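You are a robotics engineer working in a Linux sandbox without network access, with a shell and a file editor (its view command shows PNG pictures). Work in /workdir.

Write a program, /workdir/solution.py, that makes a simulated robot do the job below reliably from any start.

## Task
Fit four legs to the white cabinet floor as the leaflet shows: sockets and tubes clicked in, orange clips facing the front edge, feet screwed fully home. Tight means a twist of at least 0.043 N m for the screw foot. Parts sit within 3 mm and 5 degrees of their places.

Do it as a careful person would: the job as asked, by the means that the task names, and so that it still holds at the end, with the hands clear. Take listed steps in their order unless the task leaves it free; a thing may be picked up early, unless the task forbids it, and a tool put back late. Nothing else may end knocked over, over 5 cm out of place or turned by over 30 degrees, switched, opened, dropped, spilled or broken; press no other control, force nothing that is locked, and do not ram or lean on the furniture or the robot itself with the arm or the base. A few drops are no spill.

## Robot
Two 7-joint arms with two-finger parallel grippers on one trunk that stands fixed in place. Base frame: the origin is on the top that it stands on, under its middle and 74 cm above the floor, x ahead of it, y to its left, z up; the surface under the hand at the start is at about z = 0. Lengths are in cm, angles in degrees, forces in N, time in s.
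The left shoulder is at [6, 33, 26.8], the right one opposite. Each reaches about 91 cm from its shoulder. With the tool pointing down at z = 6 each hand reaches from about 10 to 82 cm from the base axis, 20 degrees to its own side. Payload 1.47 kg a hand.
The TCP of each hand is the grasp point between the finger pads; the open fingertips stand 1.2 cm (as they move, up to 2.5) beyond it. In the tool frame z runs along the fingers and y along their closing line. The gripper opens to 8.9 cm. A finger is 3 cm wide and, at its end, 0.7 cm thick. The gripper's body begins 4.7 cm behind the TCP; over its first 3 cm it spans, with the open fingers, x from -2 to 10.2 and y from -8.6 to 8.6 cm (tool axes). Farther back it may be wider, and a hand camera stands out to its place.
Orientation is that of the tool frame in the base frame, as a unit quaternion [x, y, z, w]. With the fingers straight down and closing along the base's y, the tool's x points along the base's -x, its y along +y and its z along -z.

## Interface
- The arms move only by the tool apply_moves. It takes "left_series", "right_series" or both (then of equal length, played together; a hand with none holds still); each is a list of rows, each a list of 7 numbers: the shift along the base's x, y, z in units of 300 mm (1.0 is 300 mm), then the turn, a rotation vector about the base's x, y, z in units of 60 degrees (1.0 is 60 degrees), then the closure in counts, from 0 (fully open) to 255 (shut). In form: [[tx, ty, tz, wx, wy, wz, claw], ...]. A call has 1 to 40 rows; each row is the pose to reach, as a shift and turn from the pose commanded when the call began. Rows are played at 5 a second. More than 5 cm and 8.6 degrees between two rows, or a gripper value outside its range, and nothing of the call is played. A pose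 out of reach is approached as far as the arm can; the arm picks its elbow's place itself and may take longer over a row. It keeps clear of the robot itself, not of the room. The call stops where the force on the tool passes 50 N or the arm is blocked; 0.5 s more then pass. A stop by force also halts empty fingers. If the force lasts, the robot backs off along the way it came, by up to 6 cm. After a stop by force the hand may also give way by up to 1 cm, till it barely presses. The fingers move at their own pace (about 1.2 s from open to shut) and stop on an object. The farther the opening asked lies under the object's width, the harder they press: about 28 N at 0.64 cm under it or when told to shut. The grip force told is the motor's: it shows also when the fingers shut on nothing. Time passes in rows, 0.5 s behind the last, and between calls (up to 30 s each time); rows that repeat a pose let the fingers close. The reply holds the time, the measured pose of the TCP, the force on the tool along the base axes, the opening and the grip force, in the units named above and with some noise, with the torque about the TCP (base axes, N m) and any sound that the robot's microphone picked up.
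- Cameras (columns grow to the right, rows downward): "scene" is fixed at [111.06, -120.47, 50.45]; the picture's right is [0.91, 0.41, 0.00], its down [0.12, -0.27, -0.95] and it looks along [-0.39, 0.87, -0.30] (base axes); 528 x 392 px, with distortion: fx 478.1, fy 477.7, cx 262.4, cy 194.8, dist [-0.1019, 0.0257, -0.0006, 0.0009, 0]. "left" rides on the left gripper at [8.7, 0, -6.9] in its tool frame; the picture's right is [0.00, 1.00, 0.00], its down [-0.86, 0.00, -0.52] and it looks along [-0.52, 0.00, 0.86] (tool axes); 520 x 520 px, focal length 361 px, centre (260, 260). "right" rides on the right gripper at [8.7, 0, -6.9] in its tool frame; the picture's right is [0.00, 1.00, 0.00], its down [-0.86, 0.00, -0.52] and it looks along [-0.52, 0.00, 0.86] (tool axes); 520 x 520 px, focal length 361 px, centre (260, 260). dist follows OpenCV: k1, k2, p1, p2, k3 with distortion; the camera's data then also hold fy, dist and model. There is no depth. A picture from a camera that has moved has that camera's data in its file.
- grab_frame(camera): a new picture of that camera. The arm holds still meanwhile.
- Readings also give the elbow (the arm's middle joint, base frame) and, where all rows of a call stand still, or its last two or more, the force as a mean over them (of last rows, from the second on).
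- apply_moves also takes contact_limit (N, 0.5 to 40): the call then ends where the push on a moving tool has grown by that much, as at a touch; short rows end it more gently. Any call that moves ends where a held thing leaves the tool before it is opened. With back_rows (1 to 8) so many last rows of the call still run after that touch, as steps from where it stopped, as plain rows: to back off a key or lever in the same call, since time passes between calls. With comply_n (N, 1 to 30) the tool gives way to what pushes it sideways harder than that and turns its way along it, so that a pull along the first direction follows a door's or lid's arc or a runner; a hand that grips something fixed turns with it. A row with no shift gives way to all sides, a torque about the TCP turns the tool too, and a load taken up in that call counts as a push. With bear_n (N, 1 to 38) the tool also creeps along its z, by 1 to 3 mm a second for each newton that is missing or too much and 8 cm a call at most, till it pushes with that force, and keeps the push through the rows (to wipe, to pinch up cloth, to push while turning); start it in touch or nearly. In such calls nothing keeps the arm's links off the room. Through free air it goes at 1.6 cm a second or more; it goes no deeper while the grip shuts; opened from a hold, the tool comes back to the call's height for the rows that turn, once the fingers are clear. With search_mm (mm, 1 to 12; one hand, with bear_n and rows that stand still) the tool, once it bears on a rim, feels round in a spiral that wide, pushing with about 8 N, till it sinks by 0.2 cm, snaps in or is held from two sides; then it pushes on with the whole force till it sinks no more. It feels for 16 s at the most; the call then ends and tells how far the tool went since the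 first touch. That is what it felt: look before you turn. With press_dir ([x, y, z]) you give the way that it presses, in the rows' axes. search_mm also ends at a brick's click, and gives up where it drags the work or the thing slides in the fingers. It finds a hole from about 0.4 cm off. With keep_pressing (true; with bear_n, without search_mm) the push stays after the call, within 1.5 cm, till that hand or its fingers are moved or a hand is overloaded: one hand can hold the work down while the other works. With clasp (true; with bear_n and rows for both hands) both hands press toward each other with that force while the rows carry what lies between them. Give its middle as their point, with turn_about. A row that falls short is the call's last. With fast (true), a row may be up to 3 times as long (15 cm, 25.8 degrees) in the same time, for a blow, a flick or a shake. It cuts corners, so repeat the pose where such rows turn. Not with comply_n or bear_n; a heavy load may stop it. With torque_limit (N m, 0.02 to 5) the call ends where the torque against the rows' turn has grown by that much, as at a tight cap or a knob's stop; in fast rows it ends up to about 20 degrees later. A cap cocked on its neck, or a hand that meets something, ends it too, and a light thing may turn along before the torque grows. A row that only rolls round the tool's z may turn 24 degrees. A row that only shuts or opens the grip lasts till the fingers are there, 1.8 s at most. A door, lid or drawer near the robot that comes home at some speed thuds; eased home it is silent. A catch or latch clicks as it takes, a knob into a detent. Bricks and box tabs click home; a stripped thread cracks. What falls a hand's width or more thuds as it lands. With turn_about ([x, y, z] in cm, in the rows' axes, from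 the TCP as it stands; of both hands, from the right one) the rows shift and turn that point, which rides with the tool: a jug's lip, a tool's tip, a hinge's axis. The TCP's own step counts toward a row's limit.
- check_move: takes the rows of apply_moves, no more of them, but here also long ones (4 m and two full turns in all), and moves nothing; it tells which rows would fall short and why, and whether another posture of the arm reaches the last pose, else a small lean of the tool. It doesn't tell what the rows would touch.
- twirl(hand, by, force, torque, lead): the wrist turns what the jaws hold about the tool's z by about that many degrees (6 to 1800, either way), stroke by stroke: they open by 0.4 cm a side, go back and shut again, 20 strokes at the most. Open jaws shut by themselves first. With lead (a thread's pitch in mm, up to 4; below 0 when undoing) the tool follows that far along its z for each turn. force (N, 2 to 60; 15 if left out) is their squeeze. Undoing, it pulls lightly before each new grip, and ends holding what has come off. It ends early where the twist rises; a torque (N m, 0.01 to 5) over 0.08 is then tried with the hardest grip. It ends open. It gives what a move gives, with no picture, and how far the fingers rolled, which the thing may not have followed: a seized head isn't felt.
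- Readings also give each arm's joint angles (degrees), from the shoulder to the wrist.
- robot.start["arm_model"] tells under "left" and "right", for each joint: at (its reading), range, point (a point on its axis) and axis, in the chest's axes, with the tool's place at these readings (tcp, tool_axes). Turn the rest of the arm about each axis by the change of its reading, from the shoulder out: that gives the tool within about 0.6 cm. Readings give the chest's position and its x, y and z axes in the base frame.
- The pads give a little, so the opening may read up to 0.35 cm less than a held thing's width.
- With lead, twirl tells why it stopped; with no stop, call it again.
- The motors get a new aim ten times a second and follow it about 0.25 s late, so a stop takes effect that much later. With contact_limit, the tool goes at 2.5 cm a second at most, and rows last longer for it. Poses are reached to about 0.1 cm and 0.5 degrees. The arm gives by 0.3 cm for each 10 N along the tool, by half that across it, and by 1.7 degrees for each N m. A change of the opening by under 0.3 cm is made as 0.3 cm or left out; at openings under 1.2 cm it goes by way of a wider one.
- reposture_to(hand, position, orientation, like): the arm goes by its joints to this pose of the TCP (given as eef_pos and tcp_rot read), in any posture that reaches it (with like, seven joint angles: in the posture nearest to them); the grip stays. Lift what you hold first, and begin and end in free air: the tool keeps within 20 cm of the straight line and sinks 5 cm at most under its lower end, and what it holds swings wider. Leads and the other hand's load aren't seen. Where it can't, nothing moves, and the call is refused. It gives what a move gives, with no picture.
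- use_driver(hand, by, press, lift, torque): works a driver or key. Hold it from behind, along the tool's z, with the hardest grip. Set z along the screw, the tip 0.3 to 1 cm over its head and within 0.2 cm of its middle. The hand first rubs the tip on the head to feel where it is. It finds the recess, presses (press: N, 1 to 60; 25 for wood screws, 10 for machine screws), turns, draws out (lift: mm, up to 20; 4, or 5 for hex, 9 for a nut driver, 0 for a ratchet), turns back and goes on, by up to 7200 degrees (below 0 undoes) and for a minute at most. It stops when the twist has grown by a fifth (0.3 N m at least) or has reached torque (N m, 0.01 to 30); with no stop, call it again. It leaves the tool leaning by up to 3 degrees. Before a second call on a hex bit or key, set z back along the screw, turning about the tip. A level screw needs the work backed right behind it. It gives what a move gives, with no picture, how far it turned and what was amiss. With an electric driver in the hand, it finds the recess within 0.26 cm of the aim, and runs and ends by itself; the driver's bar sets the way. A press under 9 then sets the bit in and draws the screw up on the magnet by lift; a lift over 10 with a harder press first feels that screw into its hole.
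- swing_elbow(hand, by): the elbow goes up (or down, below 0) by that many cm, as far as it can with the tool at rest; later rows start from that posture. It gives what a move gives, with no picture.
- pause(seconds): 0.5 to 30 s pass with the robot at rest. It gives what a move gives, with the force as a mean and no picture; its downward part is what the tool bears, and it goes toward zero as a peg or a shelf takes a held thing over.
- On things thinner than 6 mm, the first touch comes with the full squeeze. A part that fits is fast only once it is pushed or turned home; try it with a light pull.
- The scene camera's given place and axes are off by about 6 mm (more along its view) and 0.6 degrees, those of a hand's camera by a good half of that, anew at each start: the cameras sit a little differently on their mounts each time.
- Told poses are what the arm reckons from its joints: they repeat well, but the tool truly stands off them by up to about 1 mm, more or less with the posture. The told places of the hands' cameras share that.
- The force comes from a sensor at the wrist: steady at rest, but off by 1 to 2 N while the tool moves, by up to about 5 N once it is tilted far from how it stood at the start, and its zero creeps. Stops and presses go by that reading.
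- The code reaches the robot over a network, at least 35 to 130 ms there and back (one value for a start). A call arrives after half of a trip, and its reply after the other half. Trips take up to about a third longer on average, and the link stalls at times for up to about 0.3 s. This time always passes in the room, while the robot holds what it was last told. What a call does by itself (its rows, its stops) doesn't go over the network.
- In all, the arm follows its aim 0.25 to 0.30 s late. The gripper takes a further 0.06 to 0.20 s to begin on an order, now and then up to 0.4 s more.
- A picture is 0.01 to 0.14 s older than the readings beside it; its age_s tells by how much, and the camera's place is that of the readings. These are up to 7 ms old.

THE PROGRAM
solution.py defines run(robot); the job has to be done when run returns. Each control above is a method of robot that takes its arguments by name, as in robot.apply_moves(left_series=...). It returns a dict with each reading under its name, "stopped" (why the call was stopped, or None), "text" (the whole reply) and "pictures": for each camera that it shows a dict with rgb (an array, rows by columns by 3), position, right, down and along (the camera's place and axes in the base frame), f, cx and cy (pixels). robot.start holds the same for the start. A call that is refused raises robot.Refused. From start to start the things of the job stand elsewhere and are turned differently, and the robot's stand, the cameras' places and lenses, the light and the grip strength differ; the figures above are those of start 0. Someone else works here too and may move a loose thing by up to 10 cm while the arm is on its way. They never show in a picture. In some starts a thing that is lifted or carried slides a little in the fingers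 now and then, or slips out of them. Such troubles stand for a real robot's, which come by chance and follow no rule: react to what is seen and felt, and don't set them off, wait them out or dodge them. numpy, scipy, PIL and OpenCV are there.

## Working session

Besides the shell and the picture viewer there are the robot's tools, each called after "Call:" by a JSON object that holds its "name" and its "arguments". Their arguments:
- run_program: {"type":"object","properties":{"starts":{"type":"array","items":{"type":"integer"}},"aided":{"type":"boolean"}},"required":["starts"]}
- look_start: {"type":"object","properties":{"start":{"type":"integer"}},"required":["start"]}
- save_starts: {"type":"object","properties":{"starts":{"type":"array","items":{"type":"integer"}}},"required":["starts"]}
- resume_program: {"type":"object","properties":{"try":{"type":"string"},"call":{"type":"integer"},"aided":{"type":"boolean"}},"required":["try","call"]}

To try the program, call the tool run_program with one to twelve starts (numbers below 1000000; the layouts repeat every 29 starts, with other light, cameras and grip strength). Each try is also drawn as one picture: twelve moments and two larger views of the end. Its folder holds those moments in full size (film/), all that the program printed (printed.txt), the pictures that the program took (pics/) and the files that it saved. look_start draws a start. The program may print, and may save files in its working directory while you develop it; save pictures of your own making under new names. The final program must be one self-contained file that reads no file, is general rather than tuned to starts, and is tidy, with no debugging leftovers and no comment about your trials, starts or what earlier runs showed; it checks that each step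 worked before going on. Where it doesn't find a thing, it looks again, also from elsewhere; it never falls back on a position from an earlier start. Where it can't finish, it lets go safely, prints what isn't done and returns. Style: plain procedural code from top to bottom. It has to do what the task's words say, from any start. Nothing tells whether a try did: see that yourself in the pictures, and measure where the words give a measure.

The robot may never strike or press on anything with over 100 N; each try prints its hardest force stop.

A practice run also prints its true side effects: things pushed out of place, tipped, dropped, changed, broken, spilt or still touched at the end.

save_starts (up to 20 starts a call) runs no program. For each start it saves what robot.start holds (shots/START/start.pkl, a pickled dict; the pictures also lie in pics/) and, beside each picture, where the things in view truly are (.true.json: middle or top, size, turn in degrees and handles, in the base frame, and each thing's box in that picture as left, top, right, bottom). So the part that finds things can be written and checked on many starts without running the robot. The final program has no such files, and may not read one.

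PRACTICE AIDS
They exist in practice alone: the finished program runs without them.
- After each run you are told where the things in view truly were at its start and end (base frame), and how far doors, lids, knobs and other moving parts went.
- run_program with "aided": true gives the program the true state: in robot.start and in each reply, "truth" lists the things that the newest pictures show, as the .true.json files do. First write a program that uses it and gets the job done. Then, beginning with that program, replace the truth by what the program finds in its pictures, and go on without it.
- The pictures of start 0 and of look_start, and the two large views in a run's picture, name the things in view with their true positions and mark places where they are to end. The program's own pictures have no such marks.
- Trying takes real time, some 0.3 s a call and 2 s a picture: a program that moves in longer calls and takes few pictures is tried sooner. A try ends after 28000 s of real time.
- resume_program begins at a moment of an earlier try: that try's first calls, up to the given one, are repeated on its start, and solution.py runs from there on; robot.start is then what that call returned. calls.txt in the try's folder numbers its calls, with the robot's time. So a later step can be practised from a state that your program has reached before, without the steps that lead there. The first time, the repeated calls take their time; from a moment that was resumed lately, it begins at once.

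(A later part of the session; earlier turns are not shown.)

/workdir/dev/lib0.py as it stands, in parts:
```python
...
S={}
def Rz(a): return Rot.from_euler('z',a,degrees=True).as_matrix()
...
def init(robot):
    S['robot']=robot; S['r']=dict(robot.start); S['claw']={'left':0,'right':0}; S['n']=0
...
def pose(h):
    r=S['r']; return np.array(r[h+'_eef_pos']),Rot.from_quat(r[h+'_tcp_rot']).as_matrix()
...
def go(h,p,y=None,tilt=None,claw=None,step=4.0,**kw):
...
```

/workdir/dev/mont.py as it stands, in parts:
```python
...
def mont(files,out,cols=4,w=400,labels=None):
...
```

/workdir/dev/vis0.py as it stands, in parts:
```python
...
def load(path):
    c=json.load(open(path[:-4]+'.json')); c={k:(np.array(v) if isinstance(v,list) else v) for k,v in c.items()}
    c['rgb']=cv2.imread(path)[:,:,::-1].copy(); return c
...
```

```bash
cd /workdir; ls; ls dev runs; cat dev/lib0.py; cat dev/ex6.py; cat dev/ex8.py; cat dev/vis0.py; cat dev/mont.py
```

```text
dev
pics
runs
shots
solution.py
start0
dev:
ex1.py
ex2.py
ex3.py
ex4.py
ex5.py
ex6.py
ex7.py
ex8.py
lib0.py
mont.py
tab.py
tab2.py
vis0.py

runs:
002_start1
004_start0
005_start0
006_start0
007_start0
008_start0
009_start1
009_start2
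009_start3
009_start4
010_start3
011_start1
012_start10
012_start11
012_start12
012_start13
012_start15
012_start17
012_start19
012_start25
012_start32
012_start5
012_start6
012_start8
import numpy as np, cv2, pickle, json
from scipy.spatial.transform import Rotation as Rot
R0=np.diag([-1.,1,-1])
S={}
def Rz(a): return Rot.from_euler('z',a,degrees=True).as_matrix()
def Ry(a): return Rot.from_euler('y',a,degrees=True).as_matrix()
def Rx(a): return Rot.from_euler('x',a,degrees=True).as_matrix()
def init(robot):
    S['robot']=robot; S['r']=dict(robot.start); S['claw']={'left':0,'right':0}; S['n']=0
def upd(r):
    S['r'].update(r); return r
def pose(h):
    r=S['r']; return np.array(r[h+'_eef_pos']),Rot.from_quat(r[h+'_tcp_rot']).as_matrix()
def yaw(h):
    R=pose(h)[1]; a=np.degrees(np.arctan2(-R[1,0],-R[0,0]))
    return (a+40)%360-40 if h=='left' else (a-40)%360-320
def go(h,p,y=None,tilt=None,claw=None,step=4.0,**kw):
    p0,Rs=pose(h); y0=yaw(h)
    if y is None: y=y0
    T0=Rot.from_matrix(Rz(-y0)@Rs@R0.T).as_rotvec()
    T1=np.radians([0,tilt or 0,0])
    if claw is not None: S['claw'][h]=claw
    p=np.array(p,float)
    n=int(max(1,np.ceil(np.linalg.norm(p-p0)/step),np.ceil((abs(y-y0)+np.degrees(np.linalg.norm(T1-T0)))/8)))
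    poses=[(p0+(p-p0)*k/n, Rz(y0+(y-y0)*k/n)@Rot.from_rotvec(T0+(T1-T0)*k/n).as_matrix()@R0) for k in range(1,n+1)]
    for i in range(0,n,20):
        pc,Rc=pose(h)
        rows=[list((q-pc)/30)+list(np.degrees(Rot.from_matrix(R@Rc.T).as_rotvec())/60)+[S['claw'][h]] for q,R in poses[i:i+20]]
        r=upd(S['robot'].apply_moves(**{h+'_series':rows},**kw))
        if r['stopped']: print('STOP',r['stopped']); break
    return r
def snap(h,name=None):
    r=S['robot'].grab_frame(camera=h)
    pic=r['pictures'][h]; S['n']+=1
    return pic
def brief(h,r=None):
    r=r or S['r']
    print(h,'t',r.get('clock'),'pos',r[h+'_eef_pos'],'yaw %.1f'%yaw(h),'F',r[h+'_wrist_force'],'M',r[h+'_moment'],'open',r[h+'_opening'],r[h+'_finger_force'],'q',r[h+'_joint angles'],'el',r[h+'_elbow'])
def cl(w): return float(np.clip(255*(1-w/8.9),0,255))
def grip(h,c):
    S['claw'][h]=c
    return upd(S['robot'].apply_moves(**{h+'_series':[[0]*6+[c]]}))
def rel(h,d,n=1,**kw):
    rows=[list(np.array(d)*k/n/30)+[0,0,0,S['claw'][h]] for k in range(1,n+1)]
    return upd(S['robot'].apply_moves(**{h+'_series':rows},**kw))
def extra(r):
    return [l for l in r['text'].split('\n') if not l.startswith(('left_','right_','chest','clock')) and 'joints allow' not in l]
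def b2(h,r,tag=''):
    print(tag,'t',r['clock'],r[h+'_eef_pos'],'F',r[h+'_wrist_force'],'M',r[h+'_moment'],'o',r[h+'_opening'],r[h+'_finger_force'],r['stopped'],extra(r))
def tr(h,near):
    r=S['robot'].grab_frame(camera=h)
    T=r['truth']; T=T['things'] if isinstance(T,dict) else T
    print('  truth',[(t['name'],t['centre'],t.get('yaw'),t.get('tilt')) for t in T if np.hypot(t['centre'][0]-near[0],t['centre'][1]-near[1])<3 or 'panel' in t['name']])
import itertools
SH={'left':np.array([6,33.]),'right':np.array([6,-33.])}
PARK={'left':[40,42,28],'right':[40,-44,28]}
LOG=[]
def mid(h,p):
    d=np.array(p[:2])-SH[h]; return np.degrees(np.arctan2(d[1],d[0]))+(180 if h=='left' else -180)
def near(a,b,per): return b+(a-b+per/2)%per-per/2
def see(h,tag):
    r=S['robot'].grab_frame(camera=h); T=r['truth']; T=T['things'] if isinstance(T,dict) else T
    LOG.append(dict(tag=tag,h=h,pic=r['pictures'][h],truth=T,r={k:v for k,v in S['r'].items() if k.startswith(h)}))
    for t in T:
        if 'panel' in t['name'] or 'board' in t['name']:
            o=S.get(t['name'])
            if o and np.linalg.norm(np.subtract(o['centre'],t['centre']))>.5: print('!! shifted',t['name'],st(o),st(t),tag)
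            S[t['name']]=t
        if 'panel' in t['name']: S['P']=t
    return T
def closest(T,k,p):
    c=[t for t in T if k in t['name']]
    return min(c,key=lambda t:np.linalg.norm(np.array(t['centre'][:len(p)])-p)) if c else None
HO=[(-14,-8.5),(14,-8.5),(-14,8.5),(14,8.5)]
def hole(i):
    P=S['P']; return np.array(P['centre'][:2])+Rz(P['yaw'])[:2,:2]@HO[i]
K={'socket':dict(gz=2.2,op=6.2,home=2.8,enter=1.2),'tube':dict(gz=3.3,op=5.4,home=6.6,enter=2.7),'clip':dict(gz=2.1,op=6.0,home=5.7,enter=5.9),'foot':dict(gz=2.9,op=7.2,home=11.0,enter=2.4)}
def ax(t):
    c=np.array(t['centre'][:2])
    return c-0.75*Rz(t['yaw']-90)[:2,0] if 'clip' in t['name'] else c
def st(t): return (t['centre'],t.get('yaw'),t.get('tilt')) if t else None
def fit(h,k,i,t0):
    p=ax(t0); y=near(t0['yaw']+90,mid(h,p),180) if k!='clip' else near(t0['yaw']+90,mid(h,p),360)
    if k=='foot': y=mid(h,p)
    go(h,list(pose(h)[0][:2])+[21]); go(h,list(p)+[21],y,claw=cl(K[k]['op'])); go(h,list(p)+[t0['centre'][2]+K[k]['gz']+8],y)
    t=closest(see(h,'pick '+k),k,p)
    if np.linalg.norm(ax(t)-p)>.5:
        print('!! MOVED',k,st(t0),st(t)); p=ax(t); go(h,list(p)+[t0['centre'][2]+K[k]['gz']+8],y); t=closest(see(h,'pick '+k),k,p); p=ax(t)
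    go(h,list(p)+[t['centre'][2]+K[k]['gz']],y); r=grip(h,255); g=(r[h+'_opening'],r[h+'_finger_force'])
    if g[0]<2: print('!! empty',k,st(t)); return False
    r=go(h,list(p)+[21],y)
    if r['stopped']: print('!! lift',r['stopped']); return False
    H=hole(i); y2=mid(h,H) if k!='clip' else near(y+S['P']['yaw']-t['yaw'],mid(h,H),360)
    r=go(h,list(H)+[21],y2)
    if r['stopped']: print('!! carry',r['stopped'],extra(r)); T=see(h,'lost '+k); return False
    z=K[k]['home']+K[k]['gz']+K[k]['enter']
    r=go(h,list(H)+[min(21,z+5)],y2)
    if r['stopped']: print('!! down',r['stopped'],extra(r)); T=see(h,'lost '+k); return False
    T=see(h,'place '+k); P,R=pose(h); t=closest(T,k,P)
    off=R.T@(np.r_[ax(t),t['centre'][2]]-P)
    print(k,i,h,'grip',g,'inhand',np.round(off,2),t['tilt'],'panel',st(S['P']), '!! SLID' if abs(off[2]-K[k]['gz'])>.25 or abs(off[0])>.25 or t['tilt']>1 else '')
    H=hole(i)
    if k!='socket':
        u=closest(T,'socket',np.r_[H,2.8])
        if u and np.linalg.norm(u['centre'][:2]-H)<1: H=np.array(u['centre'][:2])
    q=H-(ax(t)-P[:2]); z=K[k]['home']+off[2]
    go(h,list(q)+[z+K[k]['enter']+.4],y2); go(h,list(q)+[z+K[k]['enter']+.3],y2)
    r=rel(h,[0,0,0],25 if k=='clip' else 12,bear_n=5,comply_n=1); print('   5N left %.2f'%(pose(h)[0][2]-z),r[h+'_wrist_force'],extra(r))
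    if pose(h)[0][2]-z>K[k]['enter']-.3:
        r=rel(h,[0,0,0],15,bear_n=8,search_mm=4); print('   search left %.2f'%(pose(h)[0][2]-z),extra(r))
        r=rel(h,[0,0,0],25 if k=='clip' else 12,bear_n=5,comply_n=1); print('   5N left %.2f'%(pose(h)[0][2]-z),extra(r))
    if k in('socket','tube'):
        for F in (18,21,24):
            r=rel(h,[0,0,0],8,bear_n=F,comply_n=1); print('   %dN left %.2f'%(F,pose(h)[0][2]-z),r[h+'_wrist_force'],extra(r))
            if 'heard' in r['text']: break
    if 1:
        grip(h,cl(K[k]['op'])); go(h,list(pose(h)[0][:2])+[min(21,z+10)],y2)
    T=see(h,'done '+k); print('   ->',st(closest(T,k,np.r_[H,K[k]['home']])),st(closest(T,'clip',np.r_[H,5.7])) if k=='foot' and i<2 else '')
    return True
def yaw(h):
    p,R=pose(h); a=np.degrees(np.arctan2(-R[1,0],-R[0,0])); q=S['r'][h+'_joint angles'][6]
    return near(a,mid(h,p)+(q if h=='left' else -q),360)
yaw2=yaw
def run(robot):
    init(robot); parts=[]
    try:
      for h in SH: go(h,list(pose(h)[0][:2])+[28]); go(h,PARK[h],mid(h,PARK[h]))
      def survey(h):
        p=[58,26 if h=='left' else -42,26]; go(h,p,mid(h,p)); T=see(h,'survey'); return T
      for h in SH:
        p=[56,-2 if h=='left' else -14,26]; go(h,p,mid(h,p)); see(h,'survey'); go(h,PARK[h],mid(h,PARK[h]))
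      D=np.array([[np.linalg.norm(hole(i)-SH[h]) for h in SH] for i in range(4)])
      c=min((max(D[i,c[i]] for i in range(4)),c) for c in itertools.product((0,1),repeat=4) if sum(c)==2 and c[0]!=c[1])[1]
      for k in K:
        for n,h in enumerate(SH):
          for i in range(4):
            if c[i]!=n or (k=='clip' and i>1): continue
            go(h,list(pose(h)[0][:2])+[21]); T=survey(h)
            C=[t for t in T if k in t['name'] and min(np.linalg.norm(ax(t)-hole(j)) for j in range(4))>2 and t['centre'][2]<5]
            print('loose',k,[st(t) for t in C])
            C=[t for t in C if t.get('tilt',90)<5 and np.linalg.norm(ax(t)-SH[h])<68]
            if not C: print('!! none',k); continue
            if not fit(h,k,i,min(C,key=lambda t:np.linalg.norm(ax(t)-SH[h]))):
                grip(h,0); go(h,list(pose(h)[0][:2])+[24]); T=see(h,'after loss'); print('!! after',[st(t) for t in T if k in t['name']])
          go(h,list(pose(h)[0][:2])+[24]); go(h,PARK[h],mid(h,PARK[h]))
    finally:
      for e in LOG: e['pic']={a:b for a,b in e['pic'].items()}
      pickle.dump(LOG,open('log.pkl','wb'))
def roll(h,deg,step,lead=0.4,**kw):
    n=int(np.ceil(abs(deg)/step))
    rows=[[0,0,-lead*deg/360*k/n/30,0,0,-deg*k/n/60,S['claw'][h]] for k in range(1,n+1)]
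    return upd(S['robot'].apply_moves(**{h+'_series':rows},**kw))
def run(robot):
    init(robot); h='left'; S['claw'][h]=cl(6.5)
    H=[57.8,6.3]; tr(h,H); b2(h,S['r']); print(S['r'][h+'_joint angles'])
    b2(h,roll(h,-125,23,0),'wind'); print(S['r'][h+'_joint angles'])
    for i in range(4):
        b2(h,grip(h,255)); b2(h,roll(h,245,20,torque_limit=0.05),'turn'); print(S['r'][h+'_joint angles'],yaw(h)); tr(h,H)
        b2(h,grip(h,cl(6.3))); b2(h,roll(h,-245,23,0),'wind'); print(S['r'][h+'_joint angles'])
    b2(h,grip(h,255))
    for i in range(45):
        r=roll(h,3,3); r=upd(robot.pause(seconds=1)); print('%.1f'%yaw(h),r[h+'_moment'],r[h+'_wrist_force'])
        if i%3==2 or r[h+'_moment'][2]>.04: tr(h,H)
import json,cv2,numpy as np
def load(path):
    c=json.load(open(path[:-4]+'.json')); c={k:(np.array(v) if isinstance(v,list) else v) for k,v in c.items()}
    c['rgb']=cv2.imread(path)[:,:,::-1].copy(); return c
def proj(c,P):
    d=np.asarray(P,float)-c['position']; z=d@c['along']
    return np.stack([c['cx']+c['f']*(d@c['right'])/z,c['cy']+c['f']*(d@c['down'])/z],-1)
def back(c,uv,z):
    uv=np.asarray(uv,float)
    d=c['along']+(uv[...,:1]-c['cx'])/c['f']*c['right']+(uv[...,1:]-c['cy'])/c['f']*c['down']
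    return c['position']+d*((z-c['position'][2])/d[...,2:])
def rect(c,ctr,yaw,z,w,h,res):
    a=np.radians(yaw); ex=np.array([np.cos(a),np.sin(a),0]); ey=np.array([-np.sin(a),np.cos(a),0])
    X,Y=np.meshgrid(np.arange(-w/2,w/2,res),-np.arange(-h/2,h/2,res))
    P=np.array([ctr[0],ctr[1],z])+X[...,None]*ex+Y[...,None]*ey
    uv=proj(c,P).astype(np.float32)
    return cv2.remap(c['rgb'],uv[...,0],uv[...,1],cv2.INTER_CUBIC)
import sys,cv2,numpy as np
def mont(files,out,cols=4,w=400,labels=None):
    ims=[]
    for i,f in enumerate(files):
        im=cv2.imread(f) if isinstance(f,str) else f
        h=int(im.shape[0]*w/im.shape[1]); im=cv2.resize(im,(w,h),interpolation=cv2.INTER_AREA if w<im.shape[1] else cv2.INTER_CUBIC)
        lab=labels[i] if labels else (f[-28:] if isinstance(f,str) else str(i))
        cv2.putText(im,lab,(3,12),0,0.4,(0,255,255),1); ims.append(im)
    H=max(i.shape[0] for i in ims)
    ims=[cv2.copyMakeBorder(i,0,H-i.shape[0],0,0,0) for i in ims]
    while len(ims)%cols: ims.append(np.zeros_like(ims[0]))
    cv2.imwrite(out,np.vstack([np.hstack(ims[i:i+cols]) for i in range(0,len(ims),cols)]))
if __name__=='__main__':
    mont(sys.argv[4:],sys.argv[1],int(sys.argv[2]),int(sys.argv[3]))
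```

```bash
cd /workdir; cat > dev/v1.py <<'E'
import pickle,sys,cv2,numpy as np
sys.path.insert(0,'dev')
from mont import mont
L=pickle.load(open(sys.argv[1]+'/log.pkl','rb'))
idx=[int(a) for a in sys.argv[3:]] or range(len(L))
print([(i,L[i]['tag'],L[i]['h'][0]) for i in range(len(L))])
mont([L[i]['pic']['rgb'][:,:,::-1].copy() for i in idx],'pics/m1.png',int(sys.argv[2]),520 if int(sys.argv[2])<4 else 400,[f"{i} {L[i]['tag']} {L[i]['h']}" for i in idx])
print({k:v for k,v in L[0]['pic'].items() if k!='rgb'}); print(L[0]['truth'][:2])
E
python3 dev/v1.py runs/012_start5 4 0 1 2 3 4 5 19 20 21 35 36 37
```

```text
[(0, 'survey', 'l'), (1, 'survey', 'r'), (2, 'survey', 'l'), (3, 'pick socket', 'l'), (4, 'place socket', 'l'), (5, 'done socket', 'l'), (6, 'survey', 'l'), (7, 'pick socket', 'l'), (8, 'place socket', 'l'), (9, 'done socket', 'l'), (10, 'survey', 'r'), (11, 'pick socket', 'r'), (12, 'place socket', 'r'), (13, 'done socket', 'r'), (14, 'survey', 'r'), (15, 'pick socket', 'r'), (16, 'place socket', 'r'), (17, 'done socket', 'r'), (18, 'survey', 'l'), (19, 'pick tube', 'l'), (20, 'place tube', 'l'), (21, 'done tube', 'l'), (22, 'survey', 'l'), (23, 'pick tube', 'l'), (24, 'place tube', 'l'), (25, 'done tube', 'l'), (26, 'survey', 'r'), (27, 'pick tube', 'r'), (28, 'place tube', 'r'), (29, 'done tube', 'r'), (30, 'survey', 'r'), (31, 'pick tube', 'r'), (32, 'place tube', 'r'), (33, 'done tube', 'r'), (34, 'survey', 'l'), (35, 'pick clip', 'l'), (36, 'after loss', 'l'), (37, 'survey', 'r'), (38, 'pick clip', 'r'), (39, 'place clip', 'r'), (40, 'done clip', 'r'), (41, 'survey', 'l'), (42, 'pick foot', 'l'), (43, 'place foot', 'l'), (44, 'done foot', 'l'), (45, 'survey', 'l'), (46, 'pick foot', 'l'), (47, 'place foot', 'l'), (48, 'done foot', 'l'), (49, 'survey',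 'r'), (50, 'pick foot', 'r'), (51, 'place foot', 'r'), (52, 'done foot', 'r'), (53, 'survey', 'r'), (54, 'pick foot', 'r'), (55, 'place foot', 'r'), (56, 'done foot', 'r')]
{'position': array([63.  , -6.97, 32.95]), 'right': array([-0.5687, -0.8226, -0.0031]), 'down': array([-0.7056,  0.4858,  0.5159]), 'along': array([-0.4228,  0.2956, -0.8567]), 'f': 361.1, 'cx': 260.0, 'cy': 260.0, 'age_s': 0.036}
[{'name': 'cabinet floor panel', 'centre': [57.1, -9.2, 0.9], 'size': [38.0, 27.0, 1.8], 'yaw': 94.0, 'tilt': 0, 'foot_top_z': [0.0, 1.8]}, {'name': 'toe kick clip', 'centre': [66.6, -43.2, 2.9], 'size': [4.1, 5.6, 1.4], 'yaw': 171.0, 'tilt': 0, 'foot_top_z': [2.2, 3.6]}]
```

View /workdir/pics/m1.png

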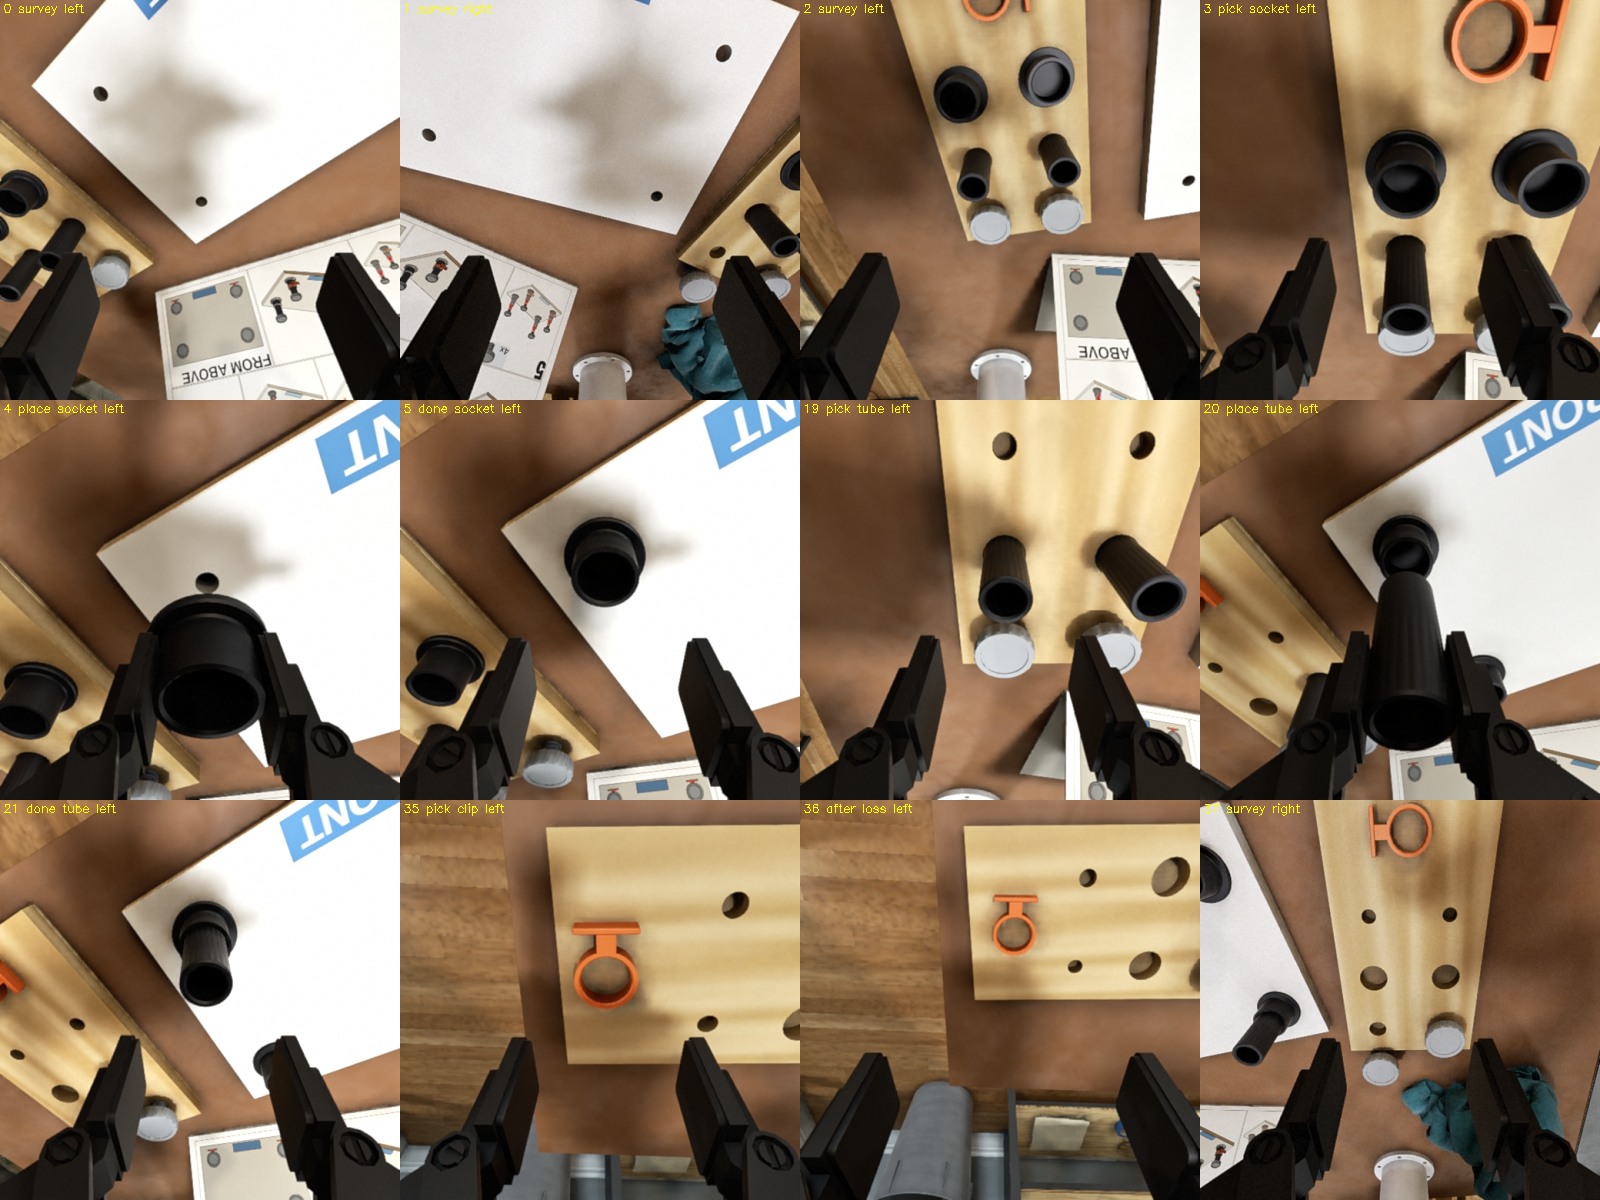

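```bash
cd /workdir; cat > dev/v2.py <<'E'
import pickle,sys,cv2,numpy as np,glob
sys.path.insert(0,'dev')
from mont import mont
ims=[];lab=[]
for spec in sys.argv[3:]:
    run,tag,n=spec.split(':')
    L=pickle.load(open(glob.glob('runs/*_start'+run+'/log.pkl')[-1],'rb'))
    e=[e for e in L if e['tag']==tag.replace('_',' ')][int(n)]
    ims.append(e['pic']['rgb'][:,:,::-1].copy()); lab.append(spec)
mont(ims,'pics/m1.png',int(sys.argv[1]),int(sys.argv[2]),lab)
E
python3 dev/v2.py 4 400 6:place_clip:0 8:place_clip:1 17:place_clip:0 17:place_clip:1 10:place_foot:0 11:place_foot:2 12:place_foot:1 13:place_foot:3 19:done_foot:0 25:done_foot:2 32:done_clip:0 13:pick_foot:0
python3 - <<'E'
import pickle
s=pickle.load(open('/workdir/shots/0/start.pkl','rb'))
print(s.keys()); 
for h in ('left','right'):
    print([ (j['range']) for j in s['arm_model'][h]['joints']] if 'joints' in s['arm_model'][h] else s['arm_model'][h])
E
```

```text
dict_keys(['stopped', 'text', 'clock', 'left_eef_pos', 'left_tcp_rot', 'left_wrist_force', 'left_moment', 'left_opening', 'left_finger_force', 'left_joint angles', 'left_elbow', 'right_eef_pos', 'right_tcp_rot', 'right_wrist_force', 'right_moment', 'right_opening', 'right_finger_force', 'right_joint angles', 'right_elbow', 'chest position', 'chest axes', 'pictures', 'arm_model'])
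{'at': [40.44, -7.64, -11.76, 119.09, -1.68, 68.42, -150.6], 'range': [[-175.0, 175.0], [-116.0, 118.0], [-175.0, 175.0], [-3.0, 181.0], [-175.0, 175.0], [-95.0, 178.0], [-175.0, 175.0]], 'point': [[6.0, 33.0, 0.0], [6.0, 33.0, 0.0], [3.03, 35.53, 29.04], [7.6, 33.04, 29.73], [37.95, 16.2, 24.33], [37.95, 16.2, 24.33], [44.57, 12.48, 14.62]], 'axis': [[0.0, 0.0, -1.0], [0.6487, 0.7611, 0.0], [0.1012, -0.0863, -0.9911], [0.4813, 0.8762, -0.0271], [-0.8101, 0.4564, 0.368], [0.4909, 0.8712, 0.0001], [0.0002, -0.0002, 1.0]], 'slides': [False, False, False, False, False, False, False], 'tcp': [44.56, 12.48, -0.35], 'tool_axes': [[-1.0, 0.0, 0.0002], [0.0, 1.0, 0.0002], [-0.0002, 0.0002, -1.0]]}
{'at': [52.3, -37.85, -29.72, 127.63, -17.77, 86.61, -150.73], 'range': [[-175.0, 175.0], [-116.0, 118.0], [-175.0, 175.0], [-3.0, 181.0], [-175.0, 175.0], [-95.0, 178.0], [-175.0, 175.0]], 'point': [[6.0, -33.0, 0.0], [6.0, -33.0, 0.0], [-4.99, -47.22, 23.14], [-0.73, -45.97, 25.94], [30.67, -31.17, 31.25], [30.67, -31.17, 31.25], [37.3, -27.48, 21.54]], 'axis': [[0.0, 0.0, 1.0], [-0.7912, 0.6115, 0.0], [-0.3753, -0.4855, 0.7896], [-0.4477, 0.8408, 0.3042], [0.8719, 0.486, -0.0601], [-0.4869, 0.8734, -0.0004], [-0.0006, -0.0008, -1.0]], 'slides': [False, False, False, False, False, False, False], 'tcp': [37.29, -27.49, 6.56], 'tool_axes': [[-1.0, 0.0024, 0.0006], [0.0024, 1.0, -0.0008], [-0.0006, -0.0008, -1.0]]}
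```

View /workdir/pics/m1.png

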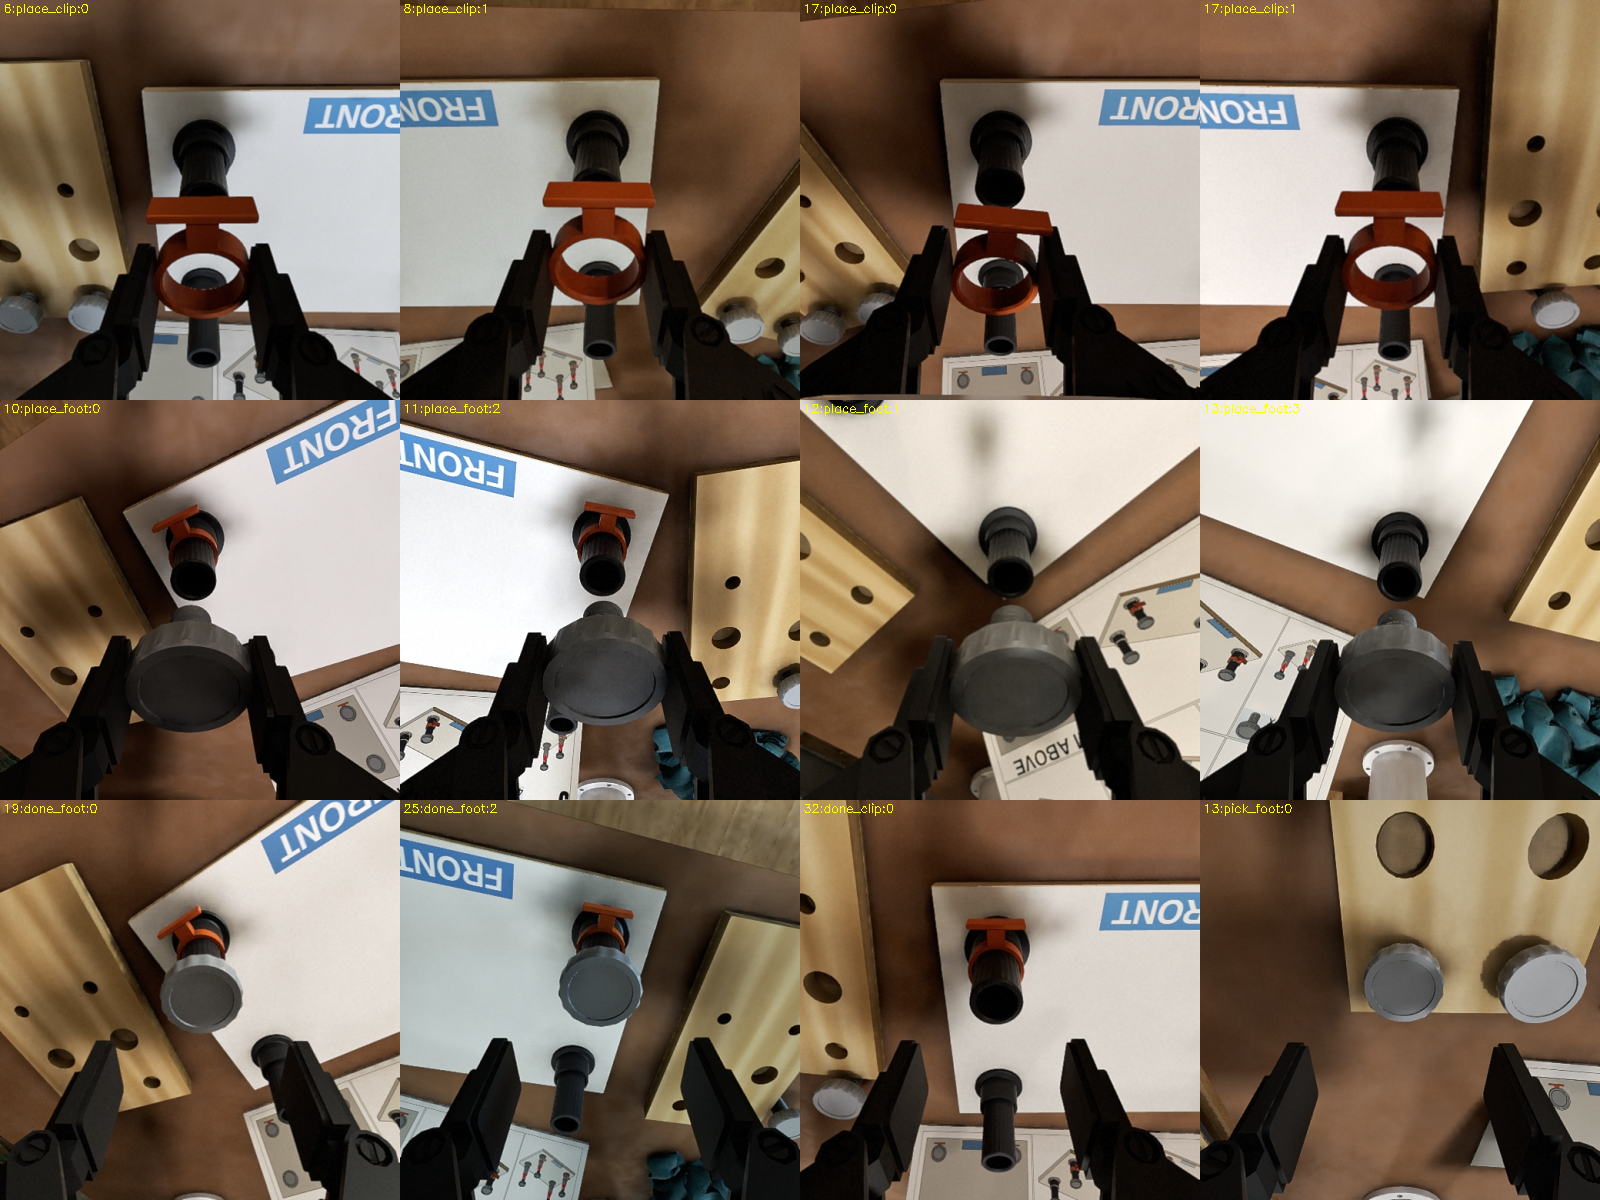

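```bash
cd /workdir; cat > dev/ex9.py <<'E'
import itertools
SH={'left':np.array([6,33.]),'right':np.array([6,-33.])}
PARK={'left':[40,42,28],'right':[40,-44,28]}
LOG=[]
def mid(h,p):
    d=np.array(p[:2])-SH[h]; return np.degrees(np.arctan2(d[1],d[0]))+(180 if h=='left' else -180)
def near(a,b,per): return b+(a-b+per/2)%per-per/2
def yaw(h):
    p,R=pose(h); a=np.degrees(np.arctan2(-R[0,1],R[1,1])); q=S['r'][h+'_joint angles'][6]
    return near(a,mid(h,p)+(q if h=='left' else -q),360)
def see(h,tag):
    r=S['robot'].grab_frame(camera=h); T=r['truth']; T=T['things'] if isinstance(T,dict) else T
    LOG.append(dict(tag=tag,h=h,pic=dict(r['pictures'][h]),truth=T,r={k:v for k,v in S['r'].items() if k.startswith(h)}))
    for t in T:
        if 'panel' in t['name']: S['P']=t
HO=[(-14,-8.5),(14,-8.5),(-14,8.5),(14,8.5)]
def hole(i):
    P=S['P']; return np.array(P['centre'][:2])+Rz(P['yaw'])[:2,:2]@HO[i]
def run(robot):
    init(robot)
    try:
      for h in SH: go(h,list(pose(h)[0][:2])+[30]); go(h,PARK[h],mid(h,PARK[h]))
      for h in SH:
        f=180 if h=='left' else -180
        for p in ([[50,26,36],[50,-6,36]] if h=='left' else [[50,-42,36],[50,-14,36]]):
            go(h,p,f,20); see(h,'survey')
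        H=min((hole(i) for i in range(4)),key=lambda q:np.linalg.norm(q-SH[h]))
        c=np.array(S['P']['centre'][:2]); H=H+(c-H)*0.3
        for z,tw in ((24,-110),(24,0),(24,110),(11,110),(11,0),(11,-110)):
            go(h,list(H)+[z],mid(h,H)+tw); see(h,'calib')
        go(h,list(H)+[28],mid(h,H)); go(h,PARK[h],mid(h,PARK[h]))
    finally:
      pickle.dump(LOG,open('log.pkl','wb'))
E
cat dev/lib0.py dev/ex9.py > solution.py
```

```text
(no output)
```

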